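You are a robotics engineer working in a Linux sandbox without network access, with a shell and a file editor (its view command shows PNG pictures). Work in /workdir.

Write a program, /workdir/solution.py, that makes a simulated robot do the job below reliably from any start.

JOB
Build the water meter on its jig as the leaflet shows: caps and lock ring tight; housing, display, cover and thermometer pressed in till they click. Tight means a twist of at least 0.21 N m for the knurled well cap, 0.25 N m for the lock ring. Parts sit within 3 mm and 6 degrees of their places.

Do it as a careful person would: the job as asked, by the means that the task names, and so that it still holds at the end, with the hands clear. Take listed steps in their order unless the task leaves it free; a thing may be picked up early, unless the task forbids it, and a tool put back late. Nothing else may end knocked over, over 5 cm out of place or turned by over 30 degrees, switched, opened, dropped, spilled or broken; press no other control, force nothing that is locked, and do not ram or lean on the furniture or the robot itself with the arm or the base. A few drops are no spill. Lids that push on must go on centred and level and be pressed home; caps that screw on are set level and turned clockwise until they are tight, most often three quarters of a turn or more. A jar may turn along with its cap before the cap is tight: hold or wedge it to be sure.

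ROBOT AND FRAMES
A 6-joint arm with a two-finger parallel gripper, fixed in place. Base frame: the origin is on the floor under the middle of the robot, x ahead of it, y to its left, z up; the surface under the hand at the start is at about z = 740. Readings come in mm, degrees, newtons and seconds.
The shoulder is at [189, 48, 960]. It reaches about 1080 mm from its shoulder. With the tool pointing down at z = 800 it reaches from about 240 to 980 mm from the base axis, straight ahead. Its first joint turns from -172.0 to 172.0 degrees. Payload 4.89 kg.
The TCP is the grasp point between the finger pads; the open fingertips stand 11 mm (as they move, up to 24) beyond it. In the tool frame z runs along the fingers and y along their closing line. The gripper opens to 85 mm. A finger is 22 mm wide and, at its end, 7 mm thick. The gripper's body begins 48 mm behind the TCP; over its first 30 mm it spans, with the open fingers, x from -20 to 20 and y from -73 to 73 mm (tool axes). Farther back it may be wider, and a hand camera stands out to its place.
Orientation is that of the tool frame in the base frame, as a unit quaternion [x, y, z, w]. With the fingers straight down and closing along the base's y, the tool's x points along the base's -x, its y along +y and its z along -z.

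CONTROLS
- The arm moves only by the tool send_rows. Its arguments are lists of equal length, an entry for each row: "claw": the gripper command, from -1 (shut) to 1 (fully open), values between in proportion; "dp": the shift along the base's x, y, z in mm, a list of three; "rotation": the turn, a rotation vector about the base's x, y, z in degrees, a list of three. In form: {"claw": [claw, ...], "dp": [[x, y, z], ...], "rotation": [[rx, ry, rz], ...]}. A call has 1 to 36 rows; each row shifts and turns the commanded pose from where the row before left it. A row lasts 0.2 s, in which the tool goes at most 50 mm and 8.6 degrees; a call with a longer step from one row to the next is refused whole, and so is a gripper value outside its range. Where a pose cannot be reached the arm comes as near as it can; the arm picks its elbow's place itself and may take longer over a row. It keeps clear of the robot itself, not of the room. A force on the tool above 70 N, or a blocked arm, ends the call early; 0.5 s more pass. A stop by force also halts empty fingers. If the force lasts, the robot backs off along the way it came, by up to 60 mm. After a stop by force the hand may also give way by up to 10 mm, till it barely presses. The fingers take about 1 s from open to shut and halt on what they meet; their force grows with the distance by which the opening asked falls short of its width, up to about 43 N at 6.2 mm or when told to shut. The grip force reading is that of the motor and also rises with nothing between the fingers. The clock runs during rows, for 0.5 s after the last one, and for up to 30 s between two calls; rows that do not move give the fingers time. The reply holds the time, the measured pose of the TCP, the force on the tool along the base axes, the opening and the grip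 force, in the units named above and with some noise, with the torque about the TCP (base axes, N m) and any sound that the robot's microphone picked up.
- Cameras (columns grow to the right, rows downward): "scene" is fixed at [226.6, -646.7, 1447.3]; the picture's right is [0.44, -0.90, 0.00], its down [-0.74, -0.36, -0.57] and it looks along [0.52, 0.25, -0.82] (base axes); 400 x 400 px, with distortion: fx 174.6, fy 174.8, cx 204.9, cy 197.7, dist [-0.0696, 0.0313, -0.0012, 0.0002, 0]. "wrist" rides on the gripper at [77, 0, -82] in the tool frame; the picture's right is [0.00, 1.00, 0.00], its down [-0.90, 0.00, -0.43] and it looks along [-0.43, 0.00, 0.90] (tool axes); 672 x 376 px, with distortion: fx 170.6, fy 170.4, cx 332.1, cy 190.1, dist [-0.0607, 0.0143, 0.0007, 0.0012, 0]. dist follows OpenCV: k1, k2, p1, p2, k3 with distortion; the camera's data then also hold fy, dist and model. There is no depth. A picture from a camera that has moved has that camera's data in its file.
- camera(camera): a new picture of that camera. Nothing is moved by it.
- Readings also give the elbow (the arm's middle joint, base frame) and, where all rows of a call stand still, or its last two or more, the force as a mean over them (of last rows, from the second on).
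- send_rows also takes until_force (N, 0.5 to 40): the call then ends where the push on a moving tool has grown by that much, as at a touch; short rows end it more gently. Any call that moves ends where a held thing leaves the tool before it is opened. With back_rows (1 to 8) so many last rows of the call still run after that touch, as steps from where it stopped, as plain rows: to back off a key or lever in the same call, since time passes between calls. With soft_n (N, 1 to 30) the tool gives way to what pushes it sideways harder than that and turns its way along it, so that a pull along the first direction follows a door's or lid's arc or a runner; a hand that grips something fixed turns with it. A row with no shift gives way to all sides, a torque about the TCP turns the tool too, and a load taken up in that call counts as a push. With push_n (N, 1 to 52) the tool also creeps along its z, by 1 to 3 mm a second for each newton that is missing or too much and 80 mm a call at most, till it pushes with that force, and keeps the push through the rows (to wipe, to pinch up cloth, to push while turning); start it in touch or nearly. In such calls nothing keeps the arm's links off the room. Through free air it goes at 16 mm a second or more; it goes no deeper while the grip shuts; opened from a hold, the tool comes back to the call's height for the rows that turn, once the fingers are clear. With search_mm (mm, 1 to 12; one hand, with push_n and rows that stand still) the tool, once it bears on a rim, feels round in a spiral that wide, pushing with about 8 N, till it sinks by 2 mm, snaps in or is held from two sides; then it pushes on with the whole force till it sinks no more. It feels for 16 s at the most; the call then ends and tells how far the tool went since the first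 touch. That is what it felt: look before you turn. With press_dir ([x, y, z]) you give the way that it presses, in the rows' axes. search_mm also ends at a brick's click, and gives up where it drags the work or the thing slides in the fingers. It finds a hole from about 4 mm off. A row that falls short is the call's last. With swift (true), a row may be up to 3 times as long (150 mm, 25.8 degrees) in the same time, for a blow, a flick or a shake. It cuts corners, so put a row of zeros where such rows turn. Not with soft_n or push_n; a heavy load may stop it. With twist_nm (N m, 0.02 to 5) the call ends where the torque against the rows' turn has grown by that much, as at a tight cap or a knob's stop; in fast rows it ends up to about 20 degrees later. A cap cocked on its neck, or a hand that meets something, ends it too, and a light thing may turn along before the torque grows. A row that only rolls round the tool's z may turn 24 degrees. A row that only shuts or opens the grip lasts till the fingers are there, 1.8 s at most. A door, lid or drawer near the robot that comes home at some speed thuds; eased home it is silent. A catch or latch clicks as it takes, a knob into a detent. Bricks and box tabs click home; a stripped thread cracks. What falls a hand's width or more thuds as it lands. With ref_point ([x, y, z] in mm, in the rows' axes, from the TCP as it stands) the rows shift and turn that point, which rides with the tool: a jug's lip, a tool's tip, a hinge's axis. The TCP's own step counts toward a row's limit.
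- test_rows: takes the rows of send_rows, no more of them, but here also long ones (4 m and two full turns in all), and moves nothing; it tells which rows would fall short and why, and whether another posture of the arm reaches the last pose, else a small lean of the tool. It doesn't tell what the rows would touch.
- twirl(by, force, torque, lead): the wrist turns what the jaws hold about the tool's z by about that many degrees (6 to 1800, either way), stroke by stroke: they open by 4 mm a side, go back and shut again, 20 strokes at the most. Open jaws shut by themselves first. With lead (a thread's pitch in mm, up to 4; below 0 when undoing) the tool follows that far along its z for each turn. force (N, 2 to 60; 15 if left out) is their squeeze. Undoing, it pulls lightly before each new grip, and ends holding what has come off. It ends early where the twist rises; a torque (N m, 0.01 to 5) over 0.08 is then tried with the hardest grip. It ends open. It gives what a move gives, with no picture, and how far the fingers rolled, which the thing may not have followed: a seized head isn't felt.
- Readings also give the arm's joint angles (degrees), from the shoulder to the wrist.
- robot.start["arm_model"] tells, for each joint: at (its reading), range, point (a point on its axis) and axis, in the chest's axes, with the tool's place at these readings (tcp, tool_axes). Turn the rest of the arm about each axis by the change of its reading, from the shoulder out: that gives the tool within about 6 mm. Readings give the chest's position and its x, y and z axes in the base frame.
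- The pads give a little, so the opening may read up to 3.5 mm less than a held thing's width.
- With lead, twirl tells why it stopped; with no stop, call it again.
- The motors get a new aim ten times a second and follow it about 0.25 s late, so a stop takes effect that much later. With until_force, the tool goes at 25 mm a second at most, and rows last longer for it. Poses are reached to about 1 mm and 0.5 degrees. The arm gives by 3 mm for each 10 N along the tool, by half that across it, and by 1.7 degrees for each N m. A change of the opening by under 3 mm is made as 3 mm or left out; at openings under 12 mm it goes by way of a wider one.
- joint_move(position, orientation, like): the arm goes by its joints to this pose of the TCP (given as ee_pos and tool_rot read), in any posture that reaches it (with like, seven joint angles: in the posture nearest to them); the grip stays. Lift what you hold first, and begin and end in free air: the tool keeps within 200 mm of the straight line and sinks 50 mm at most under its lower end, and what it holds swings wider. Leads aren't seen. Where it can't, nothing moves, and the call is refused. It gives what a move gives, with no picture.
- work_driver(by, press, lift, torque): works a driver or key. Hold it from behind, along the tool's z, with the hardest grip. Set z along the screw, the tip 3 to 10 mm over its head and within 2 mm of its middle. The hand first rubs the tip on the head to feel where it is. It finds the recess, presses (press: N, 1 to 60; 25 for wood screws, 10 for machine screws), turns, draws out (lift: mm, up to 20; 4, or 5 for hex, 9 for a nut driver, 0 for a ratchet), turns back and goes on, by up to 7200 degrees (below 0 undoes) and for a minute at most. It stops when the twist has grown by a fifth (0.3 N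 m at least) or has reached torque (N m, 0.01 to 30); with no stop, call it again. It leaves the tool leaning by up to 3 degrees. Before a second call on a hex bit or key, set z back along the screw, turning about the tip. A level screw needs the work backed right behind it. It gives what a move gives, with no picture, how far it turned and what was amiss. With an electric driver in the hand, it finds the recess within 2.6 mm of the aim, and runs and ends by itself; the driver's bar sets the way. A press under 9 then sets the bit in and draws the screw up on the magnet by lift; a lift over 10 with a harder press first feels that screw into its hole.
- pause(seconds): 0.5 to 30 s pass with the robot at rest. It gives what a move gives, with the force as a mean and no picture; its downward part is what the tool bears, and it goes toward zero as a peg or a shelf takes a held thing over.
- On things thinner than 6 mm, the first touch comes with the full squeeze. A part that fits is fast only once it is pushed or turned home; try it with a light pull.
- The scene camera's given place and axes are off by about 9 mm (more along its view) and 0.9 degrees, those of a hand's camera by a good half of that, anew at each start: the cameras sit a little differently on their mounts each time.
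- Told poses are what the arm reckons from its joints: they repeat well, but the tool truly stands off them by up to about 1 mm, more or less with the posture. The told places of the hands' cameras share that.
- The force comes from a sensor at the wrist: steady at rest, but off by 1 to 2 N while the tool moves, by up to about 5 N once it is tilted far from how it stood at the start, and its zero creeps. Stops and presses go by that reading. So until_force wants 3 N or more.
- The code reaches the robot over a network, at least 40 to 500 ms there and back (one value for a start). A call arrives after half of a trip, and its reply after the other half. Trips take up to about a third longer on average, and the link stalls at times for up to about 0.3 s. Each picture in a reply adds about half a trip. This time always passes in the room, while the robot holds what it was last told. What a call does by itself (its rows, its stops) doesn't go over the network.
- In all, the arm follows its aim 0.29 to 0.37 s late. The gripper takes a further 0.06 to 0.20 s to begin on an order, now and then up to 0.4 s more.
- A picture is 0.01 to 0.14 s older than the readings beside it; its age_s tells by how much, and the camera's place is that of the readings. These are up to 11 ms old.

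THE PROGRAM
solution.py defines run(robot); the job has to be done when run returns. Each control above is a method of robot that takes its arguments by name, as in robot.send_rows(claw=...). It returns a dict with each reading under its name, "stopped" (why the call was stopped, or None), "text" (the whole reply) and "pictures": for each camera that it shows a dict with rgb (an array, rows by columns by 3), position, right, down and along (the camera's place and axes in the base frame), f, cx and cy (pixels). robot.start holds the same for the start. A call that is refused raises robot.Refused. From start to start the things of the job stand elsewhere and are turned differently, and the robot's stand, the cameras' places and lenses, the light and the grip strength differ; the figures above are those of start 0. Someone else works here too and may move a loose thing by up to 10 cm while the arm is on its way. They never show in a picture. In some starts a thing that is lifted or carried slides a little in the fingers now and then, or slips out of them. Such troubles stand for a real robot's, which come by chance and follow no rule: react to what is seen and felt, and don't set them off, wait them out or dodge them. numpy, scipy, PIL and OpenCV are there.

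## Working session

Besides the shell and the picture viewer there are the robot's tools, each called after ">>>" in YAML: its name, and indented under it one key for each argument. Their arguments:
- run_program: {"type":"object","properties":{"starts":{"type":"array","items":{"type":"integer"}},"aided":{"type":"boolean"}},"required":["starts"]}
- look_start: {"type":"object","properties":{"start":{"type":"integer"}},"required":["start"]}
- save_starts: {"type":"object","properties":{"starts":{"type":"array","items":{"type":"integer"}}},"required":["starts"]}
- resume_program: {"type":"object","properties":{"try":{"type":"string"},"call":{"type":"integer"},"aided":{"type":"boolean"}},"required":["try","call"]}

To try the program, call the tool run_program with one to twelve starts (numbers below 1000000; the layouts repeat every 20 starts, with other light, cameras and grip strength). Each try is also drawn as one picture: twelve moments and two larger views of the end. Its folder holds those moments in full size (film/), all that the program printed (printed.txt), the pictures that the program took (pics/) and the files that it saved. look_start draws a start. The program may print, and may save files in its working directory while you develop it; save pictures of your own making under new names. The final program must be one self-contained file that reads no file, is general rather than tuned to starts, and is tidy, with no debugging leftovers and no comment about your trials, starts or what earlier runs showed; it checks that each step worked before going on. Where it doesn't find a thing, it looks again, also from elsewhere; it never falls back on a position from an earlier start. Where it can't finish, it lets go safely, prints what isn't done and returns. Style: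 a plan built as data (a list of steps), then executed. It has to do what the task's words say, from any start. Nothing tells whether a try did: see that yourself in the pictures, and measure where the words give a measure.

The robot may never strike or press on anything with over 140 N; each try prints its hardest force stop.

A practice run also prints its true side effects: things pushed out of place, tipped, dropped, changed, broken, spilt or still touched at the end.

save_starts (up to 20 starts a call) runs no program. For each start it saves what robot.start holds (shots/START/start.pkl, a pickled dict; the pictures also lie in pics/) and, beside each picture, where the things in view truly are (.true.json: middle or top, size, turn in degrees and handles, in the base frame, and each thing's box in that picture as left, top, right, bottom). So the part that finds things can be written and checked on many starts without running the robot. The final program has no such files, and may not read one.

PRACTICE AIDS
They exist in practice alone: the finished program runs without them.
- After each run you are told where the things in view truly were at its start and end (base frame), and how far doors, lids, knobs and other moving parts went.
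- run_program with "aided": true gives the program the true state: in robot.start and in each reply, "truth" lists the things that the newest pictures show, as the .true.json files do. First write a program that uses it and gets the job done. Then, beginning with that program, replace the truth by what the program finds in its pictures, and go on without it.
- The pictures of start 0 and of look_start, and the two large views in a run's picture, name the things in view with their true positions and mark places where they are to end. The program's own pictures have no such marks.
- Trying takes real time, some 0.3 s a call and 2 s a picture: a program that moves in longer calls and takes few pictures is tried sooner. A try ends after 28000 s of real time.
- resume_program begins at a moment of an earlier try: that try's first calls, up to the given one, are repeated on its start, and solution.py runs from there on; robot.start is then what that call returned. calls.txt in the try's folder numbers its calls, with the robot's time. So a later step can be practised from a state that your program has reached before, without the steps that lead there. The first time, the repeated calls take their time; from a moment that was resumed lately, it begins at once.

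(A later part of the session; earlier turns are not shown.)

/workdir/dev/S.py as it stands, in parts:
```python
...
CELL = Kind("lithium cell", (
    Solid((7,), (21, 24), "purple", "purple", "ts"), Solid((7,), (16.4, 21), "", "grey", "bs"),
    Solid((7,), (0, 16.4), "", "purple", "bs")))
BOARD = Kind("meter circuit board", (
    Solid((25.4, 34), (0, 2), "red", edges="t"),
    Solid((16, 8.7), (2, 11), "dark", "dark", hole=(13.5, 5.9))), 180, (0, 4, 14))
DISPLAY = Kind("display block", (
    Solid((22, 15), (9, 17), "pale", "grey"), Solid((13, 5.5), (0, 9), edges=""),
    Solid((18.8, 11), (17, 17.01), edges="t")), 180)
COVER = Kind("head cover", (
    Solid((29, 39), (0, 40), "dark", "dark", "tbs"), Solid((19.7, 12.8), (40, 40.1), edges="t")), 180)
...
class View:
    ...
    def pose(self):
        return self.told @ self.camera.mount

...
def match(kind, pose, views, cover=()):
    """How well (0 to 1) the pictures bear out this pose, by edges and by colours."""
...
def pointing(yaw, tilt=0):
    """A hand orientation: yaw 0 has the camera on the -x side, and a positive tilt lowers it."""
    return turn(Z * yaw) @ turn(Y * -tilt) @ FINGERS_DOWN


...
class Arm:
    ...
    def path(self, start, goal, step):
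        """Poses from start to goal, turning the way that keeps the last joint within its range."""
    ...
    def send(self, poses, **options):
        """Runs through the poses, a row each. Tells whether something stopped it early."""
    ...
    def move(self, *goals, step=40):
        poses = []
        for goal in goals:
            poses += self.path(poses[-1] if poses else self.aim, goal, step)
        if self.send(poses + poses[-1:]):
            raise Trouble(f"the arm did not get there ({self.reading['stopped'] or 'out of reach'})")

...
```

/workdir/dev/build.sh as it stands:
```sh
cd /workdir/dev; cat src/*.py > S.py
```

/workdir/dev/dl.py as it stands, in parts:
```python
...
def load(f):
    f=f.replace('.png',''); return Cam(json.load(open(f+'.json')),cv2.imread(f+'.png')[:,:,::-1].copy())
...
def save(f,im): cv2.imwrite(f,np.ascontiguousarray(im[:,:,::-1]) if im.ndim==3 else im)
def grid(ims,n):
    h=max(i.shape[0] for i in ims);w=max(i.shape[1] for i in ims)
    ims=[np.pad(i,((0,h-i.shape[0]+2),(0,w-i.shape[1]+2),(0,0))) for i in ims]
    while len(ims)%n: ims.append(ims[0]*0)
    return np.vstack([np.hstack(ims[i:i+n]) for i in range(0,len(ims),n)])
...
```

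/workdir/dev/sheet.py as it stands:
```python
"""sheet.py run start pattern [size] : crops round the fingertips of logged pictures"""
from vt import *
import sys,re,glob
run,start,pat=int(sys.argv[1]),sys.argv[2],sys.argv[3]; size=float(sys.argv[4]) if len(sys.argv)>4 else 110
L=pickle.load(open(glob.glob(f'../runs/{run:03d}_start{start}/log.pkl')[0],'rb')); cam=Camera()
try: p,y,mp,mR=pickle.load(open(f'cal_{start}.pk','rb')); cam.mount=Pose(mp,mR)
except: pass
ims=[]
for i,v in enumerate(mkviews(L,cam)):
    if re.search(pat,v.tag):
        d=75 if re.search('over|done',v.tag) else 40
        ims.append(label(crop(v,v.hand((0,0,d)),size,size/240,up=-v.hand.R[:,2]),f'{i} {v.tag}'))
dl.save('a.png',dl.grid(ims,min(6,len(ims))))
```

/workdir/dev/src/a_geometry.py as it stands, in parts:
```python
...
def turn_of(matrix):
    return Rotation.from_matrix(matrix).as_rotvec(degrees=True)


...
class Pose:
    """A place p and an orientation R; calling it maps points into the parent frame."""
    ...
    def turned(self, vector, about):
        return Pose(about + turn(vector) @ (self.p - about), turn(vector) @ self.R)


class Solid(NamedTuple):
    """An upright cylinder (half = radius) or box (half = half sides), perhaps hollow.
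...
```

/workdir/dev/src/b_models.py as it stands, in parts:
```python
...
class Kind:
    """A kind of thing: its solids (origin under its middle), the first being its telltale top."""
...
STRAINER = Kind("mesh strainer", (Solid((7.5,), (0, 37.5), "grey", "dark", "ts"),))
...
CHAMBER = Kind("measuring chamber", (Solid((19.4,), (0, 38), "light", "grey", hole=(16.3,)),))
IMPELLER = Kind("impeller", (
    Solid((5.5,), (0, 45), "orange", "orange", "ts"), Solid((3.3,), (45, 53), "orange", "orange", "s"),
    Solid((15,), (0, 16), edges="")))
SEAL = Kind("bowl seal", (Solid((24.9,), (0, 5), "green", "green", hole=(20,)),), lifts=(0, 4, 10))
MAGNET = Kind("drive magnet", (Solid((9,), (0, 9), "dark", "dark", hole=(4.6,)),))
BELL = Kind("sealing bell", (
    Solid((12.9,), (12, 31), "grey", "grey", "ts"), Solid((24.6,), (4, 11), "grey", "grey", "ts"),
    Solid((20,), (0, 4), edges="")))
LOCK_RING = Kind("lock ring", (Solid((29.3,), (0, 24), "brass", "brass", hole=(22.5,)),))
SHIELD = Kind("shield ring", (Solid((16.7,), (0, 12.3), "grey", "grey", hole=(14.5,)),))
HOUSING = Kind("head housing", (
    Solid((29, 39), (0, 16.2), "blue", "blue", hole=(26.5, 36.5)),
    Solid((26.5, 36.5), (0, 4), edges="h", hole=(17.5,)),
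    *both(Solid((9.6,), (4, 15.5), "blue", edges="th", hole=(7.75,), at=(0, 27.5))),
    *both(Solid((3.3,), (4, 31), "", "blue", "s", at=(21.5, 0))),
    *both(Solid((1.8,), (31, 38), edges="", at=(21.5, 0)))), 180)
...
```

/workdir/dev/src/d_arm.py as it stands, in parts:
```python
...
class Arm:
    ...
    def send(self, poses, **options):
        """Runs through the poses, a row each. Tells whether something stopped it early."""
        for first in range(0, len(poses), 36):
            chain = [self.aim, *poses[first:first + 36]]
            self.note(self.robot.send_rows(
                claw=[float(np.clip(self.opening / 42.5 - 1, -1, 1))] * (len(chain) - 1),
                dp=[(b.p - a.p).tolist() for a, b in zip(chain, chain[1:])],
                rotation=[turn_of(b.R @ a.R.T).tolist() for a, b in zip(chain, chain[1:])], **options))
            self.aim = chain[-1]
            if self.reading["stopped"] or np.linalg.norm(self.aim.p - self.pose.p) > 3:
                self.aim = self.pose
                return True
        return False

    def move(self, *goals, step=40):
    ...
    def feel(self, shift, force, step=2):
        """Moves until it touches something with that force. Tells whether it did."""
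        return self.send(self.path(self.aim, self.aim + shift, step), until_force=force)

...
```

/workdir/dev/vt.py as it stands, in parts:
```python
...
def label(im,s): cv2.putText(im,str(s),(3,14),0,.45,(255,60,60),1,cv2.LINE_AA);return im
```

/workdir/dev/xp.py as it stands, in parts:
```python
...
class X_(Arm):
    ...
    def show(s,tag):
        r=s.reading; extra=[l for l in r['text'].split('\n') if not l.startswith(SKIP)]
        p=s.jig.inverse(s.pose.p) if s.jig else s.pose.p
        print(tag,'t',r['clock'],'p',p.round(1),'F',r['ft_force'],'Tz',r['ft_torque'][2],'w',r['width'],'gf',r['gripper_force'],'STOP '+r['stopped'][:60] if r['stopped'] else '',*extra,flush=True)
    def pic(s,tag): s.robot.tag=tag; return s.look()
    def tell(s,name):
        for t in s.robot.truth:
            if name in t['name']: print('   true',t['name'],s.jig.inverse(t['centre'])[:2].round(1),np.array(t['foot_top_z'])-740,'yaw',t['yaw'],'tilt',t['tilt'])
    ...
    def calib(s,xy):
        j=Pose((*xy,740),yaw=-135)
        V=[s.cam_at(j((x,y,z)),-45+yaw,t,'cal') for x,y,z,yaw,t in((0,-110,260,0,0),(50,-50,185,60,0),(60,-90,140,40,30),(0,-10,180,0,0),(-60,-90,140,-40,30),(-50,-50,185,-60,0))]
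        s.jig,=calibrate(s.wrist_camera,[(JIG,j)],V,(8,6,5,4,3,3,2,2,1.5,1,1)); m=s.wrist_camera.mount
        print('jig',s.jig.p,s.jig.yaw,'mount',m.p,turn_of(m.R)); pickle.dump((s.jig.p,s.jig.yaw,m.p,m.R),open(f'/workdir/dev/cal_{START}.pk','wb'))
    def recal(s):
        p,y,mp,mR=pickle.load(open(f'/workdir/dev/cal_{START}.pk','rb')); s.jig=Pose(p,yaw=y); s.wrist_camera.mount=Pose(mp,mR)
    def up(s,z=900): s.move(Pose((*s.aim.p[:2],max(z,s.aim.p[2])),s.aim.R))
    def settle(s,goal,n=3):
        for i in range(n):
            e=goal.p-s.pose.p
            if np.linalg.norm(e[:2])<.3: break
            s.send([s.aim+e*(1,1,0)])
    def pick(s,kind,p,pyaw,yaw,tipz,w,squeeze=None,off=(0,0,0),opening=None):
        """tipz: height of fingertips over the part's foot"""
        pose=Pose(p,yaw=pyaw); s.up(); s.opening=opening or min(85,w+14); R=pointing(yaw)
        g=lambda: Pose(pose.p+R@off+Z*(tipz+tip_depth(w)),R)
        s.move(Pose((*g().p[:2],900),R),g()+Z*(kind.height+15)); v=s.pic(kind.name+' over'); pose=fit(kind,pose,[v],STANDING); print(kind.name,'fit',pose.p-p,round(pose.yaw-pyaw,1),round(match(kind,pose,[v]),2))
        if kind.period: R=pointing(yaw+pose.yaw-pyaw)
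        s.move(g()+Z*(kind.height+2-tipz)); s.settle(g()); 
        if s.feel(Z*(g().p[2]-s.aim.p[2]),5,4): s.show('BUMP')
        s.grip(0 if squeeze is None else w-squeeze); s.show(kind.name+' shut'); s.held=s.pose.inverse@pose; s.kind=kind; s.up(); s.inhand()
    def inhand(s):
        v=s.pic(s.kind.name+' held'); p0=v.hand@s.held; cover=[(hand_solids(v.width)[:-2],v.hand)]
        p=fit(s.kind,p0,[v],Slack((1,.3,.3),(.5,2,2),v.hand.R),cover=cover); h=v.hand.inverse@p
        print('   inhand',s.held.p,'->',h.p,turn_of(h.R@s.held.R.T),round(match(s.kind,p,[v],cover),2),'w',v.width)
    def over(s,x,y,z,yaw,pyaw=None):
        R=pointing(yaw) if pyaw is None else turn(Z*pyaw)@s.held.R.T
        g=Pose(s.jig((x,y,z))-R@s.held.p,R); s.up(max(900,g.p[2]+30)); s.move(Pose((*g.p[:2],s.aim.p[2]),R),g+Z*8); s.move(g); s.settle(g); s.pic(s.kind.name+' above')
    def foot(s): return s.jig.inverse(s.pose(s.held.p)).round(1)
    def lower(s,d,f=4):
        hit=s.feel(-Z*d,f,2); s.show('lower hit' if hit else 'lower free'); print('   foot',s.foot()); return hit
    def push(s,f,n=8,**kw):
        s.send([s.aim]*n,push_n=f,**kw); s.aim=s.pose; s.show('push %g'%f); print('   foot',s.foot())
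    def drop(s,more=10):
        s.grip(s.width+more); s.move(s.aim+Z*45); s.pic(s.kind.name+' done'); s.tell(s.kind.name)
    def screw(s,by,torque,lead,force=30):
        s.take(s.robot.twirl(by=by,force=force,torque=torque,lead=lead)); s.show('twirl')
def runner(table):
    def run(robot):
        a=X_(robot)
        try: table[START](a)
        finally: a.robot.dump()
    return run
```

View /workdir/dev/a.png

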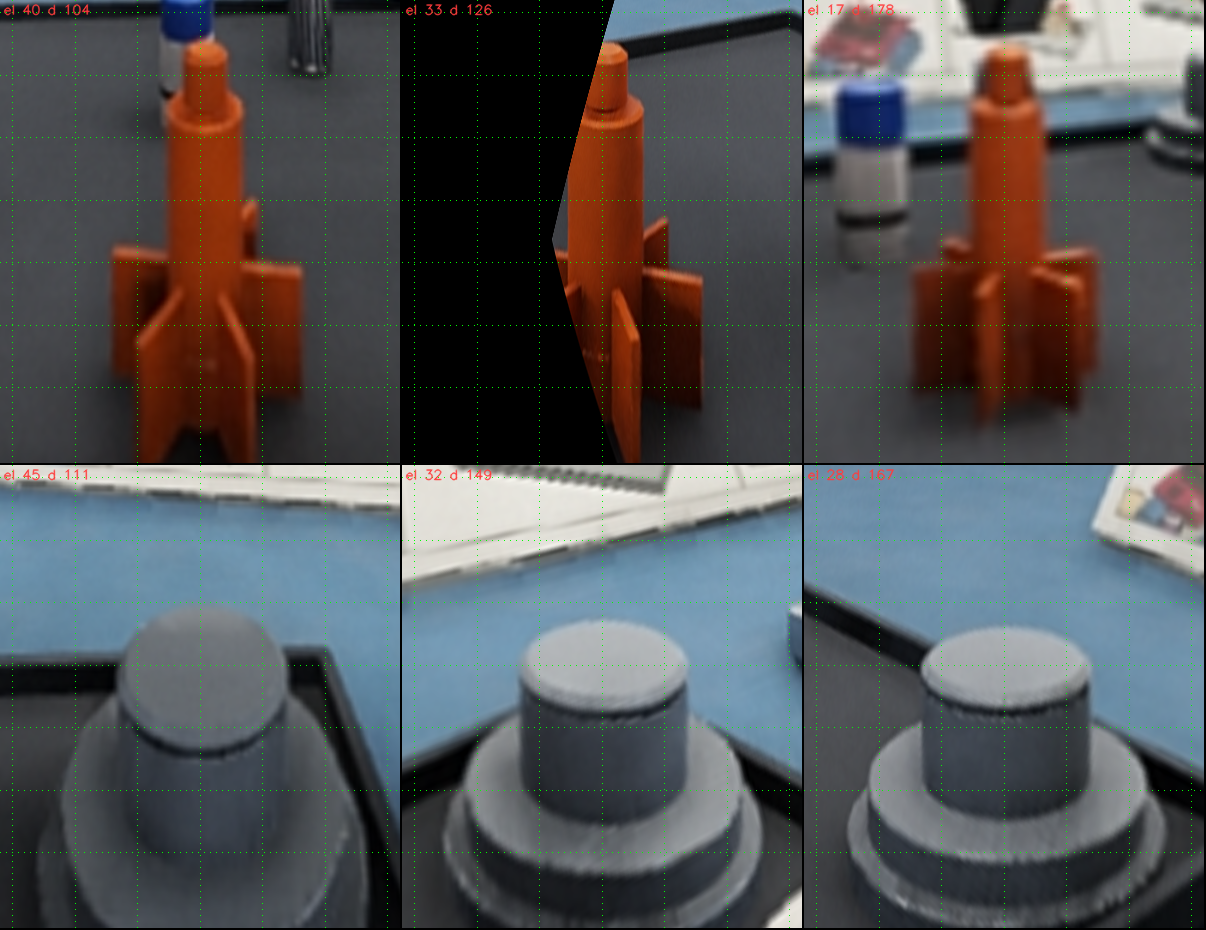

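```bash
cd /workdir/dev; python - <<'E'
s=open('src/b_models.py').read()
a=s.index('IMPELLER ='); b=s.index('SEAL =')
s=s[:a]+'''IMPELLER = Kind("impeller", (
    Solid((5.9,), (0, 44.3), "orange", "orange", "ts"), Solid((3.5,), (44.3, 53.5), "orange", "orange", "ts"),
    Solid((15,), (0, 20), edges="")))
'''+s[b:]
a=s.index('BELL ='); b=s.index('LOCK_RING =')
s=s[:a]+'''BELL = Kind("sealing bell", (
    Solid((13.3,), (12.5, 30.5), "grey", "grey", "tbs"), Solid((22,), (5, 12.5), "grey", "grey", "ts"),
    Solid((25,), (0, 5), "grey", "grey")))
'''+s[b:]
open('src/b_models.py','w').write(s)
E
sh build.sh; cat > e3.py <<'E'
import sys; sys.path.insert(0,'/workdir/dev')
from xp import *
def hyst(a):
    a.move(Pose((600,-300,900),pointing(-45))); a.move(a.aim-Z*30)
    for ax in (X,Y,Z):
        p0=a.aim.p; out=[]
        for d in [.25]*7+[-.25]*9:
            a.send([a.aim+ax*d]); out.append(np.r_[(a.aim.p-p0)@ax,a.pose.p-a.aim.p])
        print(np.array(out).T)
    for k in range(4):
        a.move(Pose((600+30*k,-300+60*k,900),pointing(-45+20*k))); out=[]
        for d in range(6): a.move(a.aim-Z*8); out.append(np.r_[a.pose.p-a.aim.p,turn_of(a.pose.R@a.aim.R.T)])
        print(np.array(out).T[:5])
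def aids(a):
    a.calib((633.4,-370.4))
    a.pick(STRAINER,(765,-237,744),0,-45,29,14.8,6)
    for off in ((1.5,0),(0,-1.5),(0,2.5)):
      for how in ('steps','soft','search'):
        R=pointing(-45); g=Pose(a.jig((-56+off[0],off[1],55))-R@a.held.p,R)
        if a.foot()[2]>70: a.over(-56,0,60,-45)
        a.move(a.aim+Z*(g.p[2]+3-a.aim.p[2]),g); print('---',off,how); 
        if not a.lower(10,3): continue
        if how=='steps':
            for k in range(4): a.send([a.aim-Z*.8]*3); a.show('  step')
        if how=='soft': a.push(6,15,soft_n=1)
        if how=='search': a.push(8,5,search_mm=3)
    a.inhand(); a.drop()
def stack(a):
    a.calib((633.4,-370.4))
    a.pick(CHAMBER,(698,-52,744),0,-45,31,38.8,4); a.over(0,0,65,-45); a.lower(33); a.push(5,10,soft_n=1); a.drop()
    a.pick(IMPELLER,(800,-98,744),0,-45,36,11.8,5); a.over(0,0,75,-45); a.lower(38); a.push(5,10,soft_n=1); a.drop(6)
    a.pick(SEAL,(782,-1,750),0,-45,.8,49.8,3); a.over(0,0,95,-45); a.lower(35); a.drop()
    a.pick(MAGNET,(340,-431,744),0,40,1.5,18,4); a.over(0,0,96,-45); a.lower(16); a.drop()
    a.pick(BELL,(900,-139,744),0,-45,20,26.8,4); a.over(0,0,96,-45); a.lower(32); a.drop()
    a.pick(LOCK_RING,(648,-121,744),0,-45,12,58.6); a.over(0,0,85,-45); a.lower(30); a.push(5,15,soft_n=1); a.pic('ring on'); a.tell('lock')
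    for k in range(4):
        a.screw(450,.38,2); a.pic('ring'); a.tell('lock')
        if 'stop' in a.reading['text']: break
    a.drop(0)
    a.pick(SHIELD,(342,-505,744),0,-45,5,33.4,4); a.over(0,0,100,-45); a.lower(25); a.drop()
    a.pick(HOUSING,(414,-574,744),-136,45-1,5,58); a.over(0,0,102,None,-135); a.lower(25); a.pic('housing on'); a.tell('housing')
    for f in (8,15,22,30,40): a.push(f,8); 
    a.drop()
run=runner({0:hyst,20:aids,40:stack})
E
cp e3.py ../solution.py
```

```text
(no output)
```

>>> run_program:
  starts: [0,20,40]
  aided: true

```text
start 0: the program ran to its end; ended at 107 s after 78 calls; force stops 0; side effects: none; picture: runs/011_start0/film.png
truly, at the start (base frame, mm): mesh strainer middle [765.0, -237.0, 763.0], turned 34.0 degrees; non-return cartridge middle [814.0, -144.0, 763.0], turned -62.0 degrees; measuring chamber middle [698.0, -52.0, 763.0], turned -89.0 degrees; impeller middle [800.0, -98.0, 771.0], turned -8.0 degrees; drive magnet middle [340.0, -431.0, 748.0], turned -34.0 degrees; sealing bell middle [900.0, -139.0, 759.0], turned 39.0 degrees; shield ring middle [342.0, -505.0, 750.0], turned 55.0 degrees; lithium cell middle [331.0, -559.0, 757.0], turned 44.0 degrees; lithium cell middle [471.0, -413.0, 753.0], turned 48.0 degrees; meter circuit board middle [263.0, -547.0, 759.0], turned -136.0 degrees; knurled well cap middle [865.0, -72.0, 755.0], turned -118.0 degrees; knurled well cap middle [792.0, -203.0, 755.0], turned 45.0 degrees; lock ring middle [648.0, -121.0, 756.0], turned -138.0 degrees; head housing middle [414.0, -574.0, 763.0], turned -136.0 degrees; display block middle [475.0, -488.0, 752.0], turned 98.0 degrees; head cover middle [350.0, -637.0, 764.0], turned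 -136.0 degrees
truly, at the end (base frame, mm): mesh strainer middle [765.0, -237.0, 763.0], turned 34.0 degrees; non-return cartridge middle [814.0, -144.0, 763.0], turned -62.0 degrees; measuring chamber middle [698.0, -52.0, 763.0], turned -89.0 degrees; impeller middle [800.0, -98.0, 771.0], turned -8.0 degrees; bowl seal middle [782.0, -1.0, 752.0], turned -138.0 degrees; sealing bell middle [900.0, -139.0, 759.0], turned 39.0 degrees; shield ring middle [342.0, -505.0, 750.0], turned 55.0 degrees; meter circuit board middle [263.0, -547.0, 759.0], turned -136.0 degrees; knurled well cap middle [865.0, -72.0, 755.0], turned -118.0 degrees; knurled well cap middle [792.0, -203.0, 755.0], turned 45.0 degrees; lock ring middle [648.0, -121.0, 756.0], turned -138.0 degrees; head housing middle [414.0, -574.0, 763.0], turned -136.0 degrees; display block middle [475.0, -488.0, 752.0], turned 98.0 degrees; head cover middle [350.0, -637.0, 764.0], turned -136.0 degrees; plug-in thermometer middle [360.0, -382.0, 751.0], turned -32.0 degrees; wet parts tray middle [771.0, -124.0, 745.0], turned -138.0 degrees
[[ 0.25  0.5   0.75  1.    1.25  1.5   1.75  1.5   1.25  1.    0.75  0.5   0.25  0.   -0.25 -0.5 ]
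 [ 0.35  0.1  -0.15 -0.4  -0.65  0.3  -0.05  0.2   0.45  0.7   0.05  0.3   0.55  0.8   1.05  0.1 ]
 [ 0.    0.    0.    0.    0.    0.4   0.4   0.4   0.4   0.4   0.2   0.2   0.2   0.2   0.2  -0.3 ]
 [ 0.5   0.5   0.5   0.5   0.5   0.7   0.7   0.7   0.7   0.7   0.8   0.8   0.8   0.8   0.8   0.8 ]]
[[ 0.25  0.5   0.75  1.    1.25  1.5   1.75  1.5   1.25  1.    0.75  0.5   0.25  0.   -0.25 -0.5 ]
 [ 0.1   0.1   0.5   0.5   0.5   0.2   0.2   0.2   0.2   0.6   0.6   0.6   0.6   0.6   0.6   1.  ]
 [-0.55 -0.8  -0.25 -0.6  -0.85 -0.2  -0.45 -0.2   0.05 -0.6  -0.25  0.    0.25  0.5   0.75 -0.1 ]
 [ 0.8   0.8   0.9   0.8   0.8   0.8   0.8   0.9   0.9   0.7   0.7   0.7   0.7   0.7   0.7   0.9 ]]
[[ 0.25  0.5   0.75  1.    1.25  1.5   1.75  1.5   1.25  1.    0.75  0.5   0.25  0.   -0.25 -0.5 ]
 [ 1.    1.    1.    1.    1.    1.1   1.1   1.1   1.1   1.1   1.    1.    1.    1.    1.    1.  ]
 [ 0.    0.    0.    0.    0.   -0.1  -0.1  -0.1  -0.1  -0.1   0.1   0.1   0.1   0.1   0.   -0.1 ]
 [ 0.65  0.4   0.15 -0.1  -0.35  0.3   0.05  0.3   0.55  0.8  -0.05  0.2   0.45  0.7   0.05  0.3 ]]
[[0.1  0.1  0.1  0.2  0.3  0.1 ]
 [0.2  0.1  0.4  0.3  0.1  0.1 ]
 [0.8  0.7  0.7  0.6  0.5  0.5 ]
 [0.13 0.13 0.13 0.13 0.13 0.13]
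 [0.32 0.32 0.32 0.32 0.32 0.32]]
[[-0.1   0.1   0.1   0.2   0.4   0.4 ]
 [ 0.    0.2   0.    0.   -0.1  -0.2 ]
 [ 0.5   0.3   0.3   0.5   0.4   0.3 ]
 [ 0.02  0.02  0.02  0.02  0.02  0.02]
 [ 0.11  0.11  0.11  0.11  0.11  0.11]]
[[ 0.4   0.4  -0.1   0.1   0.3   0.2 ]
 [ 0.2  -0.1   0.    0.   -0.1   0.1 ]
 [ 0.3   0.8   0.6   0.4   0.7   0.7 ]
 [-0.11 -0.11 -0.11 -0.11 -0.11 -0.11]
 [ 0.12  0.    0.12  0.12  0.    0.12]]
[[ 0.4   0.7   0.6   0.5   0.6   0.4 ]
 [ 0.1   0.1   0.    0.    0.1   0.  ]
 [ 0.4   0.7   0.4   0.6   0.7   0.5 ]
 [-0.24 -0.24 -0.24 -0.24 -0.24 -0.24]
 [ 0.08  0.08  0.08  0.08  0.08  0.08]]

start 20: the program ran to its end; ended at 109 s after 68 calls; force stops 0; side effects: none; picture: runs/011_start20/film.png
truly, at the start (base frame, mm): mesh strainer middle [765.0, -236.0, 763.0], turned 34.0 degrees; non-return cartridge middle [814.0, -143.0, 763.0], turned -62.0 degrees; measuring chamber middle [698.0, -52.0, 763.0], turned -89.0 degrees; impeller middle [800.0, -98.0, 771.0], turned -8.0 degrees; drive magnet middle [340.0, -431.0, 748.0], turned -34.0 degrees; bowl seal middle [782.0, -1.0, 752.0], turned -138.0 degrees; sealing bell middle [900.0, -139.0, 759.0], turned 39.0 degrees; shield ring middle [342.0, -505.0, 750.0], turned 55.0 degrees; lithium cell middle [331.0, -559.0, 757.0], turned 44.0 degrees; lithium cell middle [471.0, -413.0, 753.0], turned 48.0 degrees; meter circuit board middle [263.0, -547.0, 759.0], turned -136.0 degrees; knurled well cap middle [865.0, -72.0, 755.0], turned -118.0 degrees; knurled well cap middle [792.0, -202.0, 755.0], turned 45.0 degrees; lock ring middle [648.0, -121.0, 756.0], turned -138.0 degrees; head housing middle [415.0, -574.0, 763.0], turned -136.0 degrees;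 display block middle [475.0, -488.0, 752.0], turned 98.0 degrees
truly, at the end (base frame, mm): mesh strainer middle [673.0, -332.0, 785.0], turned 35.0 degrees; non-return cartridge middle [814.0, -143.0, 763.0], turned -62.0 degrees; measuring chamber middle [698.0, -52.0, 763.0], turned -89.0 degrees; impeller middle [800.0, -98.0, 771.0], turned -8.0 degrees; drive magnet middle [340.0, -431.0, 748.0], turned -34.0 degrees; bowl seal middle [782.0, -1.0, 752.0], turned -138.0 degrees; sealing bell middle [900.0, -139.0, 759.0], turned 39.0 degrees; shield ring middle [342.0, -505.0, 750.0], turned 55.0 degrees; lithium cell middle [331.0, -559.0, 757.0], turned 44.0 degrees; lithium cell middle [471.0, -413.0, 753.0], turned 48.0 degrees; meter circuit board middle [263.0, -547.0, 759.0], turned -136.0 degrees; knurled well cap middle [865.0, -72.0, 755.0], turned -118.0 degrees; knurled well cap middle [792.0, -202.0, 755.0], turned 45.0 degrees; lock ring middle [648.0, -121.0, 756.0], turned -138.0 degrees; head housing middle [415.0, -574.0, 763.0], turned -136.0 degrees; display block middle [475.0, -488.0, 752.0], turned 98.0 degrees
-55.7   0.1  26.6]
--- (0, -1.5) steps
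lower hit t 68.1 p [-56.6  -1.7 104.7] F [0.4, -0.2, 0.2] Tz -0.01 w 14.7 gf 31.6 STOP stopped in row 4: the force on the tool changed by as much a
   foot [-56.2  -1.   51.5]
  step t 69.4 p [-56.5  -1.7 104.4] F [0.8, -1.2, -0.2] Tz -0.01 w 14.7 gf 31.3  mean force: [0.79, -1.74, 0.48]
  step t 70.8 p [-56.5  -1.8 104. ] F [0.5, -2.3, 1.1] Tz -0.02 w 14.7 gf 31.5  mean force: [0.64, -2.07, 1.2]
  step t 72.1 p [-56.5  -1.8 103.7] F [0.2, -2.4, 1.5] Tz -0.02 w 14.7 gf 31.6  mean force: [0.64, -2.3, 1.38]
  step t 73.5 p [-56.3  -1.6 101.7] F [0.8, -0.4, 0.8] Tz -0.01 w 14.7 gf 31.0  mean force: [0.43, -0.7, 0.66]
--- (0, -1.5) soft
lower free t 76.6 p [-56.   -2.7  98.4] F [0.4, -0.2, 0.8] Tz 0.04 w 14.7 gf 31.5 
   foot [-56.   -1.9  45.2]
--- (0, -1.5) search
lower free t 79.7 p [-56.3  -2.8  98.6] F [0.7, -0.5, 1.0] Tz 0.01 w 14.7 gf 31.1 
   foot [-56.2  -1.9  45.4]
--- (0, 2.5) steps
lower hit t 82.4 p [-56.1   1.  106.6] F [0.0, -0.2, 0.7] Tz -0.01 w 14.7 gf 31.3 STOP stopped in row 4: the force on the tool changed by as much a
   foot [-56.    1.8  53.4]
  step t 83.8 p [-56.1   1.  106.6] F [-0.3, 0.1, 2.9] Tz 0.0 w 14.7 gf 31.4  mean force: [-0.37, 0.22, 2.78]
  step t 85.1 p [-56.    0.9 106.6] F [-0.8, 0.5, 5.1] Tz 0.0 w 14.7 gf 31.7  mean force: [-0.76, 0.47, 4.71]
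  step t 86.5 p [-56.    0.9 106.6] F [-0.7, 0.2, 5.2] Tz -0.01 w 14.7 gf 32.0  mean force: [-0.79, 0.43, 5.03]
  step t 87.8 p [-56.    0.9 106.6] F [-1.3, 1.1, 6.9] Tz -0.01 w 14.7 gf 31.9  mean force: [-1.26, 0.84, 7.09]
--- (0, 2.5) soft
lower hit t 90.4 p [-56.3   1.  106.6] F [0.5, -0.5, 1.1] Tz -0.03 w 14.7 gf 31.5 STOP stopped in row 3: the force on the tool changed by as much a
   foot [-55.9   1.5  53.4]
push 6 t 94.2 p [-56.4   1.1 106.6] F [-0.8, 1.0, 7.1] Tz -0.02 w 14.7 gf 31.8  mean force: [-0.94, 0.64, 5.66]
   foot [-56.    1.6  53.4]
--- (0, 2.5) search
lower hit t 96.6 p [-56.1   1.5 106.7] F [0.5, 0.1, 1.1] Tz -0.02 w 14.7 gf 31.6 STOP stopped in row 3: the force on the tool changed by as much a
   foot [-55.7   2.1  53.5]
push 8 t 105.6 p [-55.3  -0.6  78.8] F [-0.2, -0.1, 1.4] Tz 0.01 w 14.7 gf 31.8 STOP stopped in row 5: it sank and bears again, or is held from t mean force: [-0.29, 0.42, 6.45] the tool went since the first touch: [-2.1, 0.9, -27.6]
   foot [-55.5   0.2  25.6]
   inhand [-0.73 -0.31 53.2 ] -> [-1.58 -0.32 53.12] [ 0.05 -0.26  0.01] 0.25 w 14.7
   true mesh strainer [-56.5   1.9] [26. 64.] yaw 35.0 tilt 0

start 40: the program crashed; ended at 91 s after 63 calls; force stops 0; side effects: wm seal is still touched; picture: runs/011_start40/film.png
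truly, at the start (base frame, mm): mesh strainer middle [765.0, -237.0, 763.0], turned 34.0 degrees; non-return cartridge middle [814.0, -144.0, 763.0], turned -62.0 degrees; measuring chamber middle [698.0, -52.0, 763.0], turned -89.0 degrees; impeller middle [800.0, -98.0, 771.0], turned -8.0 degrees; drive magnet middle [340.0, -431.0, 748.0], turned -34.0 degrees; bowl seal middle [782.0, -1.0, 752.0], turned -138.0 degrees; sealing bell middle [900.0, -139.0, 759.0], turned 39.0 degrees; shield ring middle [342.0, -505.0, 750.0], turned 55.0 degrees; lithium cell middle [331.0, -559.0, 757.0], turned 44.0 degrees; lithium cell middle [471.0, -413.0, 753.0], turned 48.0 degrees; meter circuit board middle [263.0, -547.0, 759.0], turned -136.0 degrees; knurled well cap middle [865.0, -72.0, 755.0], turned -118.0 degrees; knurled well cap middle [792.0, -203.0, 755.0], turned 45.0 degrees; lock ring middle [648.0, -121.0, 756.0], turned -138.0 degrees; head housing middle [414.0, -574.0, 763.0], turned -136.0 degrees; display block middle [475.0, -488.0, 752.0], turned 98.0 degrees
truly, at the end (base frame, mm): mesh strainer middle [765.0, -237.0, 763.0], turned 34.0 degrees; non-return cartridge middle [814.0, -144.0, 763.0], turned -62.0 degrees; measuring chamber middle [633.0, -371.0, 793.0], turned -89.0 degrees; impeller middle [633.0, -371.0, 806.0], turned -8.0 degrees; drive magnet middle [340.0, -431.0, 748.0], turned -34.0 degrees; bowl seal middle [632.0, -371.0, 842.0], turned -138.0 degrees; sealing bell middle [900.0, -139.0, 759.0], turned 39.0 degrees; shield ring middle [342.0, -505.0, 750.0], turned 55.0 degrees; lithium cell middle [331.0, -559.0, 757.0], turned 44.0 degrees; lithium cell middle [471.0, -413.0, 753.0], turned 48.0 degrees;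 meter circuit board middle [263.0, -547.0, 759.0], turned -136.0 degrees; knurled well cap middle [865.0, -72.0, 755.0], turned -118.0 degrees; knurled well cap middle [792.0, -203.0, 755.0], turned 45.0 degrees; lock ring middle [648.0, -121.0, 756.0], turned -138.0 degrees; head housing middle [414.0, -574.0, 763.0], turned -136.0 degrees; display block middle [475.0, -488.0, 752.0], turned 98.0 degrees
0.0 0.92
measuring chamber shut t 27.2 p [-272.4 -179.7   57.6] F [-0.3, 0.1, 0.0] Tz 0.01 w 38.4 gf 19.2  mean force: [-0.13, 0.27, 0.05]
   inhand [-0.03 -0.31 53.4 ] -> [-0.82  0.11 53.57] [-0.03 -1.07 -0.01] 0.79 w 38.4
lower hit t 39.3 p [ -0.3   0.  113.2] F [-0.2, -1.0, 0.7] Tz -0.01 w 38.4 gf 19.1 STOP stopped in row 5: the force on the tool changed by as much a
   foot [-0.   0.  59.8]
push 5 t 42.1 p [ -0.   -0.4 100.3] F [0.2, -0.3, 0.2] Tz 0.0 w 38.4 gf 19.4  mean force: [-0.43, -0.71, 0.79]
   foot [ 0.2 -0.4 46.9]
   true measuring chamber [0.5 0.4] [34. 72.] yaw -89.0 tilt 0
impeller fit [0.18 0.36 0.  ] -0.0 0.56
impeller shut t 54.4 p [-311.1  -74.5   64.4] F [0.0, 0.2, 0.4] Tz 0.0 w 12.0 gf 24.6  mean force: [-0.08, 0.13, 0.42]
   inhand [-0.01 -0.04 60.2 ] -> [-0.14 -0.04 60.15] [-0.01  1.21  0.  ] 0.44 w 12.0
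lower hit t 66.3 p [ 0.1  0.1 99.3] F [-0.1, 0.3, 0.6] Tz 0.01 w 12.0 gf 24.2 STOP stopped in row 19: the force on the tool changed by as much 
   foot [ 0.2  0.2 39.1]
push 5 t 69.1 p [ 0.1  0.6 99.3] F [0.3, 0.5, 4.7] Tz 0.01 w 12.0 gf 23.9  mean force: [-0.39, 0.86, 4.62]
   foot [ 0.2  0.2 39.1]
   true impeller [0.5 0.4] [39. 93.] yaw -8.0 tilt 0
bowl seal fit [-0.47  0.89 -0.  ] 0.0 0.74
bowl seal shut t 85.0 p [-366.5 -156.1   29.9] F [0.1, -0.1, 0.1] Tz -0.01 w 49.9 gf 19.3  mean force: [0.01, 0.15, 0.31]
   inhand [ 0.48  0.41 19.7 ] -> [ 0.38  0.4  19.8 ] [ 0.05  0.93 -0.02] 0.61 w 49.9
Traceback (most recent call last):
  File "/workdir/dev/xp.py", line 73, in run
    try: table[START](a)
         ~~~~~~~~~~~~^^^
  File "solution.py", line 32, in stack
    a.pick(SEAL,(782,-1,750),0,-45,.8,49.8,3); a.over(0,0,95,-45); a.lower(35); a.drop()
                                               ~~~~~~^^^^^^^^^^^^
  File "/workdir/dev/xp.py", line 60, in over
    g=Pose(s.jig((x,y,z))-R@s.held.p,R); s.up(max(900,g.p[2]+30)); s.move(Pose((*g.p[:2],s.aim.p[2]),R),g+Z*8); s.move(g); s.settle(g); s.pic(s.kind.name+' above')
                                                                   ~~~~~~^^^^^^^^^^^^^^^^^^^^^^^^^^^^^^^^^^^^^
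  File "/workdir/dev/S.py", line 642, in move
    raise Trouble(f"the arm did not get there ({self.reading['stopped'] or 'out of reach'})")
S.Trouble: the arm did not get there (out of reach)
```

```bash
cd /workdir/dev
python - <<'E'
s=open('src/d_arm.py').read()
s=s.replace('''            if self.reading["stopped"] or np.linalg.norm(self.aim.p - self.pose.p) > 3:
                self.aim = self.pose
                return True
        return False
''','''            if self.reading["stopped"] or "out of reach" in self.reading["text"]:
                self.aim = self.pose
                return True
        return False
''')
s=s.replace('''or 'out of reach'})")
''','''or 'out of reach'})")
        miss = self.pose.p - self.aim.p
        share = 0.6 if np.linalg.norm(miss) < 1.2 else 1
        self.aim = self.aim.turned(0.5 * turn_of(self.pose.R @ self.aim.R.T), self.aim.p) + share * miss
''')
open('src/d_arm.py','w').write(s)
s=open('xp.py').read()
a=s.index('    def settle'); b=s.index('    def pick')
s=s[:a]+s[b:]
s=s.replace(" s.settle(g()); ","").replace("s.move(g); s.settle(g); s.pic(s.kind.name+' above')","s.pic(s.kind.name+' above'); s.move(g)")
s=s.replace("if s.feel(Z*(g().p[2]-s.aim.p[2]),5,4)","if s.send(s.path(s.aim,g(),4),until_force=5)")
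s=s.replace("round(match(s.kind,p,[v],cover),2),'w',v.width)","round(match(s.kind,p,[v],cover),2),'w',v.width); s.held=Pose((h.p+s.held.p)/2,h.R if s.kind.period else s.held.R)")
open('xp.py','w').write(s)
E
sh build.sh; sed -n 46,56p ../runs/011_start40/calls.txt; cat > e4.py <<'E'
import sys; sys.path.insert(0,'/workdir/dev')
from xp import *
def stack(a):
    a.recal()
    a.pick(SEAL,(782,-1,750),0,-45,.8,49.8,3); a.over(0,0,95,-45); a.lower(35); a.drop()
    a.pick(MAGNET,(340,-431,744),0,40,1.5,18,4); a.over(0,0,96,-45); a.lower(16); a.drop()
    a.pick(BELL,(900,-139,744),0,-45,20,26.8,4); a.over(0,0,96,-45); a.lower(32); a.drop()
    a.pick(LOCK_RING,(648,-121,744),0,-45,12,58.6); a.over(0,0,85,-45); a.lower(30); a.push(5,15,soft_n=1); a.pic('ring on'); a.tell('lock')
    for k in range(4):
        a.screw(450,.38,2); a.pic('ring'); a.tell('lock')
        if 'stop' in a.reading['text']: break
    a.drop(0)
    a.pick(SHIELD,(342,-505,744),0,-45,5,33.4,4); a.over(0,0,100,-45); a.lower(25); a.drop()
    a.pick(HOUSING,(414,-574,744),-136,45-1,5,58); a.over(0,0,102,None,-135); a.lower(25); a.pic('housing on'); a.tell('housing')
    for f in (8,15,22,30,40): a.push(f,8); 
    a.drop()
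run=runner({40:stack})
E
cp e4.py ../solution.py
```

```text
46 66.3 s send_rows
47 69.1 s send_rows
48 71.1 s send_rows
49 72.5 s send_rows
50 72.6 s camera
51 73.8 s send_rows
52 77.4 s send_rows
53 77.5 s camera
54 78.9 s send_rows
55 79.8 s send_rows
56 80.8 s send_rows
```

>>> resume_program:
  try: "runs/011_start40"
  call: 49
  aided: true

```text
start 40: the program crashed; ended at 311 s after 95 calls; force stops 0; side effects: none; picture: runs/012_start40/film.png
truly, at the start (base frame, mm): mesh strainer middle [765.0, -237.0, 763.0], turned 34.0 degrees; non-return cartridge middle [814.0, -144.0, 763.0], turned -62.0 degrees; measuring chamber middle [698.0, -52.0, 763.0], turned -89.0 degrees; impeller middle [800.0, -98.0, 771.0], turned -8.0 degrees; drive magnet middle [340.0, -431.0, 748.0], turned -34.0 degrees; bowl seal middle [782.0, -1.0, 752.0], turned -138.0 degrees; sealing bell middle [900.0, -139.0, 759.0], turned 39.0 degrees; shield ring middle [342.0, -505.0, 750.0], turned 55.0 degrees; lithium cell middle [331.0, -559.0, 757.0], turned 44.0 degrees; lithium cell middle [471.0, -413.0, 753.0], turned 48.0 degrees; meter circuit board middle [263.0, -547.0, 759.0], turned -136.0 degrees; knurled well cap middle [865.0, -72.0, 755.0], turned -118.0 degrees; knurled well cap middle [792.0, -203.0, 755.0], turned 45.0 degrees; lock ring middle [648.0, -121.0, 756.0], turned -138.0 degrees; head housing middle [414.0, -574.0, 763.0], turned -136.0 degrees; display block middle [475.0, -488.0, 752.0], turned 98.0 degrees
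truly, at the end (base frame, mm): mesh strainer middle [765.0, -237.0, 763.0], turned 34.0 degrees; non-return cartridge middle [814.0, -144.0, 763.0], turned -62.0 degrees; sealing bell middle [633.0, -371.0, 822.0], turned 39.0 degrees; shield ring middle [633.0, -371.0, 826.0], turned 55.0 degrees; lithium cell middle [332.0, -560.0, 757.0], turned 44.0 degrees; meter circuit board middle [264.0, -548.0, 759.0], turned -136.0 degrees; knurled well cap middle [866.0, -72.0, 755.0], turned -118.0 degrees; knurled well cap middle [792.0, -203.0, 755.0], turned 45.0 degrees; lock ring middle [633.0, -371.0, 806.0], turned -149.0 degrees; head housing middle [429.0, -591.0, 763.0], turned -136.0 degrees; display block middle [476.0, -489.0, 752.0], turned 98.0 degrees; head cover middle [351.0, -638.0, 764.0], turned -136.0 degrees; plug-in thermometer middle [362.0, -384.0, 751.0], turned -26.0 degrees; head parts tray middle [360.0, -539.0, 748.0], turned -136.0 degrees; meter body jig middle [633.0, -371.0, 771.0], turned -135.0 degrees
 mean force: [0.76, 0.15, 0.15] fingers rolled: 170.0 strokes: 4 stopped: the twist at the wrist rose to the torque asked for
   true lock ring [0.5 0.4] [54. 78.] yaw -149.0 tilt 0
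   true display block [195.  -28.7] [ 4. 21.] yaw 98.0 tilt 0
   true lock ring [0.5 0.4] [54. 78.] yaw -149.0 tilt 0
shield ring fit [ 0.58  1.23 -0.  ] -0.0 0.71
shield ring shut t 284.2 p [ 299.9 -110.3   32.9] F [0.7, -0.2, 0.4] Tz -0.02 w 33.6 gf 19.6  mean force: [0.48, -0.02, 0.24]
   inhand [ 0.88  0.15 28.7 ] -> [ 1.02  0.26 28.67] [ 0.02  0.84 -0.  ] 0.75 w 33.6
lower hit t 295.0 p [  0.3   0.8 109. ] F [0.8, 0.0, 0.3] Tz -0.01 w 33.6 gf 19.0 STOP stopped in row 13: the force on the tool changed by as much 
   foot [-0.  -0.1 80.3]
   true shield ring [0.5 0.4] [80. 92.] yaw 55.0 tilt 0
head housing fit [ 0.51  1.07 -0.  ] 0.1 0.41
BUMP t 307.2 p [297.9 -10.4  36.1] F [0.6, -0.2, 2.5] Tz 0.0 w 69.9 gf 1.1 STOP stopped in row 9: the force on the tool changed by as much a
head housing shut t 309.4 p [299.2 -11.2  43.7] F [0.7, 0.2, 1.7] Tz -0.01 w 0.0 gf 32.0 STOP stopped in row 1: the held thing left the tool; the commande mean force: [-0.59, 1.48, 11.16]
Traceback (most recent call last):
  File "/workdir/dev/xp.py", line 68, in run
    try: table[START](a)
         ~~~~~~~~~~~~^^^
  File "solution.py", line 14, in stack
    a.pick(HOUSING,(414,-574,744),-136,45-1,5,58); a.over(0,0,102,None,-135); a.lower(25); a.pic('housing on'); a.tell('housing')
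    ~~~~~~^^^^^^^^^^^^^^^^^^^^^^^^^^^^^^^^^^^^^^^
  File "/workdir/dev/xp.py", line 48, in pick
    s.grip(0 if squeeze is None else w-squeeze); s.show(kind.name+' shut'); s.held=s.pose.inverse@pose; s.kind=kind; s.up(); s.inhand()
                                                                                                                     ~~~~^^
  File "/workdir/dev/xp.py", line 39, in up
    def up(s,z=900): s.move(Pose((*s.aim.p[:2],max(z,s.aim.p[2])),s.aim.R))
                     ~~~~~~^^^^^^^^^^^^^^^^^^^^^^^^^^^^^^^^^^^^^^^^^^^^^^^^
  File "/workdir/dev/S.py", line 642, in move
    raise Trouble(f"the arm did not get there ({self.reading['stopped'] or 'out of reach'})")
S.Trouble: the arm did not get there (stopped in row 3: the held thing left the tool; the commanded pose is now the measured one)
```

```bash
cd /workdir/dev; head -34 ../runs/012_start40/printed.txt | cut -c1-190 | sed 's/stopped in row.*much//; s/mean force.*\]//'; cat > pics.py <<'E'
"""pics.py run start i j ... : whole logged pictures"""
from vt import *
import sys,glob
L=pickle.load(open(glob.glob(f'../runs/{int(sys.argv[1]):03d}_start{sys.argv[2]}/log.pkl')[0],'rb'))
dl.save('a.png',dl.grid([label(L[int(i)]['pic']['rgb'].copy(),i+' '+L[int(i)]['tag']) for i in sys.argv[3:]],min(2,len(sys.argv)-3)))
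E
python pics.py 12 40 -1 -2; tail -12 ../runs/012_start40/calls.txt
```

```text
bowl seal fit [-0.36  1.1  -0.  ] 0.0 0.74
bowl seal shut t 81.9 p [-367.2 -156.7   32.6] F [0.4, 0.4, 0.7] Tz 0.0 w 49.9 gf 19.9  
   inhand [-0.   -0.27 22.4 ] -> [-0.41  0.16 22.45] [-0.16  1.2   0.06] 0.64 w 49.9
lower hit t 94.3 p [-0.2 -0.1 85. ] F [0.1, 0.3, 0.4] Tz 0.0 w 49.9 gf 20.1 STOP  
   foot [-0.1  0.1 62.6]
   true bowl seal [-0.2  1.1] [62. 67.] yaw -138.0 tilt 0
drive magnet fit [ 0.64  0.71 -0.  ] 0.0 0.69
drive magnet shut t 107.3 p [ 248.9 -164.5   29.6] F [-0.1, 0.2, -0.2] Tz 0.01 w 17.2 gf 20.6  
   inhand [ 0.06 -0.   25.4 ] -> [ 0.99  0.11 25.54] [ 0.   -0.38  0.  ] 0.49 w 17.2
lower hit t 117.7 p [  0.4   0.3 109.9] F [0.0, -0.2, 1.2] Tz 0.01 w 17.2 gf 20.4 STOP  a
   foot [ 0.2 -0.2 84.4]
   true drive magnet [0.5 0.4] [84. 93.] yaw -120.0 tilt 0
sealing bell fit [0.32 0.81 0.  ] -0.0 0.65
sealing bell shut t 130.3 p [-353.6   24.9   48. ] F [0.4, 0.0, -0.3] Tz -0.01 w 26.9 gf 19.8  
   inhand [-0.11 -0.46 43.8 ] -> [-0.38  0.   43.94] [ 0.17  1.68 -0.07] 0.62 w 26.9
lower hit t 141.8 p [  0.2   0.1 111.2] F [0.2, 0.1, 0.1] Tz 0.01 w 26.9 gf 19.6 STOP  
   foot [ 0.5  0.4 67.3]
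   true sealing bell [0.5 0.4] [67. 98.] yaw 39.0 tilt 0
lock ring fit [ 0.07  0.67 -0.  ] -0.0 0.86
lock ring shut t 154.1 p [-187.2 -166.1   35.8] F [0.1, 0.9, 0.5] Tz -0.03 w 58.4 gf 41.0  
   inhand [-0.05  0.12 31.6 ] -> [ 0.21  0.2  31.82] [ 0.18  0.56 -0.02] 0.75 w 58.4
lower hit t 164.8 p [ 0.9  0.6 91.8] F [0.6, -0.9, -2.3] Tz -0.03 w 58.4 gf 41.0 STOP  
   foot [ 0.7  0.5 60.1]
push 5 t 168.6 p [ 0.8  0.6 91.8] F [-1.8, 0.4, 3.6] Tz 0.01 w 58.4 gf 40.2  
   foot [ 0.7  0.5 60.1]
   true lock ring [0.5 0.4] [60. 84.] yaw -138.0 tilt 0
   true display block [195.  -28.7] [ 4. 21.] yaw 98.0 tilt 0
twirl t 202.1 p [ 1.1  0.1 89.5] F [0.1, 0.2, 0.0] Tz -0.03 w 72.9 gf 0.0   fingers rolled: 450.0 strokes: 4
   true lock ring [0.5 0.4] [57. 81.] yaw 132.0 tilt 0
   true display block [195.  -28.7] [ 4. 21.] yaw 98.0 tilt 0
twirl t 245.3 p [ 0.9  0.4 87.6] F [0.6, 0.5, -0.2] Tz -0.01 w 72.9 gf 0.0   fingers rolled: 450.0 strokes: 4
   true lock ring [0.5 0.4] [55. 79.] yaw 40.0 tilt 0
   true display block [195.  -28.7] [ 4. 21.] yaw 98.0 tilt 0
twirl t 272.2 p [ 0.9 -0.2 86.4] F [0.5, 0.4, 0.3] Tz -0.01 w 72.9 gf 0.0 STOP the twist at the wrist rose to the torque asked for  fingers rolled: 170.0 stroke
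133 291.6 s send_rows
134 295.0 s send_rows
135 296.6 s send_rows
136 297.9 s send_rows
137 298.1 s camera
138 299.3 s send_rows
139 303.1 s send_rows
140 303.2 s camera
141 304.6 s send_rows
142 307.2 s send_rows
143 309.4 s send_rows
144 310.6 s send_rows
```

View /workdir/dev/a.png

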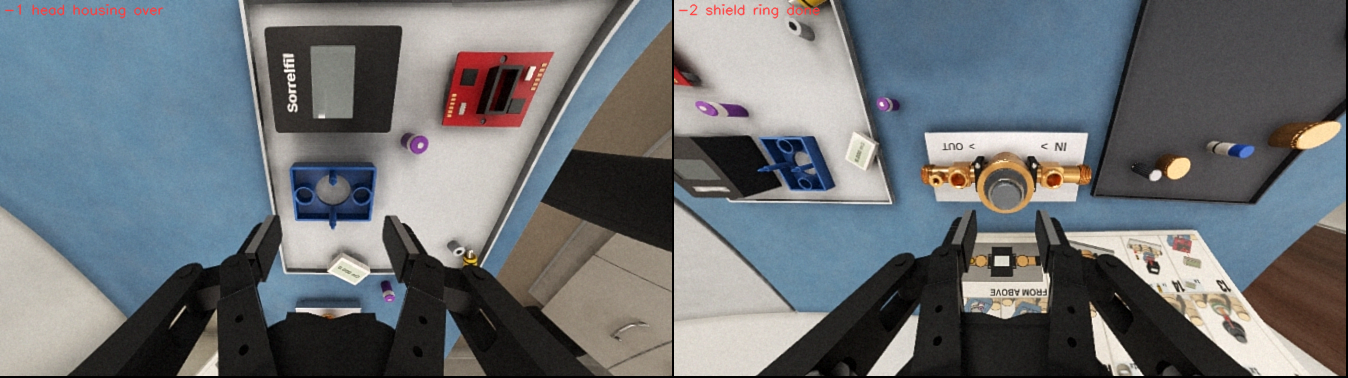

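```bash
cd /workdir/dev; cat > e5.py <<'E'
import sys; sys.path.insert(0,'/workdir/dev')
from xp import *
def ramp(a,fs=(8,14,20,26,32,40)):
    for f in fs:
        a.push(f,6)
        if 'click' in a.reading['text']: break
def stack(a):
    a.recal()
    a.pick(HOUSING,(414,-574,744),-136,-46,5,58); a.over(0,0,102,None,-135); a.lower(28); a.pic('housing on'); a.tell('housing'); ramp(a); a.drop()
    for p,y in (((331,-559,744),27.5),((471,-413,740),-27.5)):
        a.pick(CELL,p,0,-45 if y>0 else -100,17.5,14,5); a.over(0,y,100,-45); a.lower(25); a.drop(7)
    a.pick(BOARD,(263,-547,754),-136,44,5,17.4,5); a.over(0,0,120,None,-135); a.lower(20); a.drop()
    a.pick(DISPLAY,(475,-488,744),98,98,10,30); a.over(0,0,125,None,-135); a.lower(20); a.pic('display on'); a.tell('display'); ramp(a); a.drop()
    a.pick(COVER,(350,-637,744),-136,-46,25,58); a.over(0,0,135,None,-135); a.lower(55); a.pic('cover on'); a.tell('cover'); ramp(a); a.drop()
run=runner({40:stack})
E
cp e5.py ../solution.py
```

```text
(no output)
```

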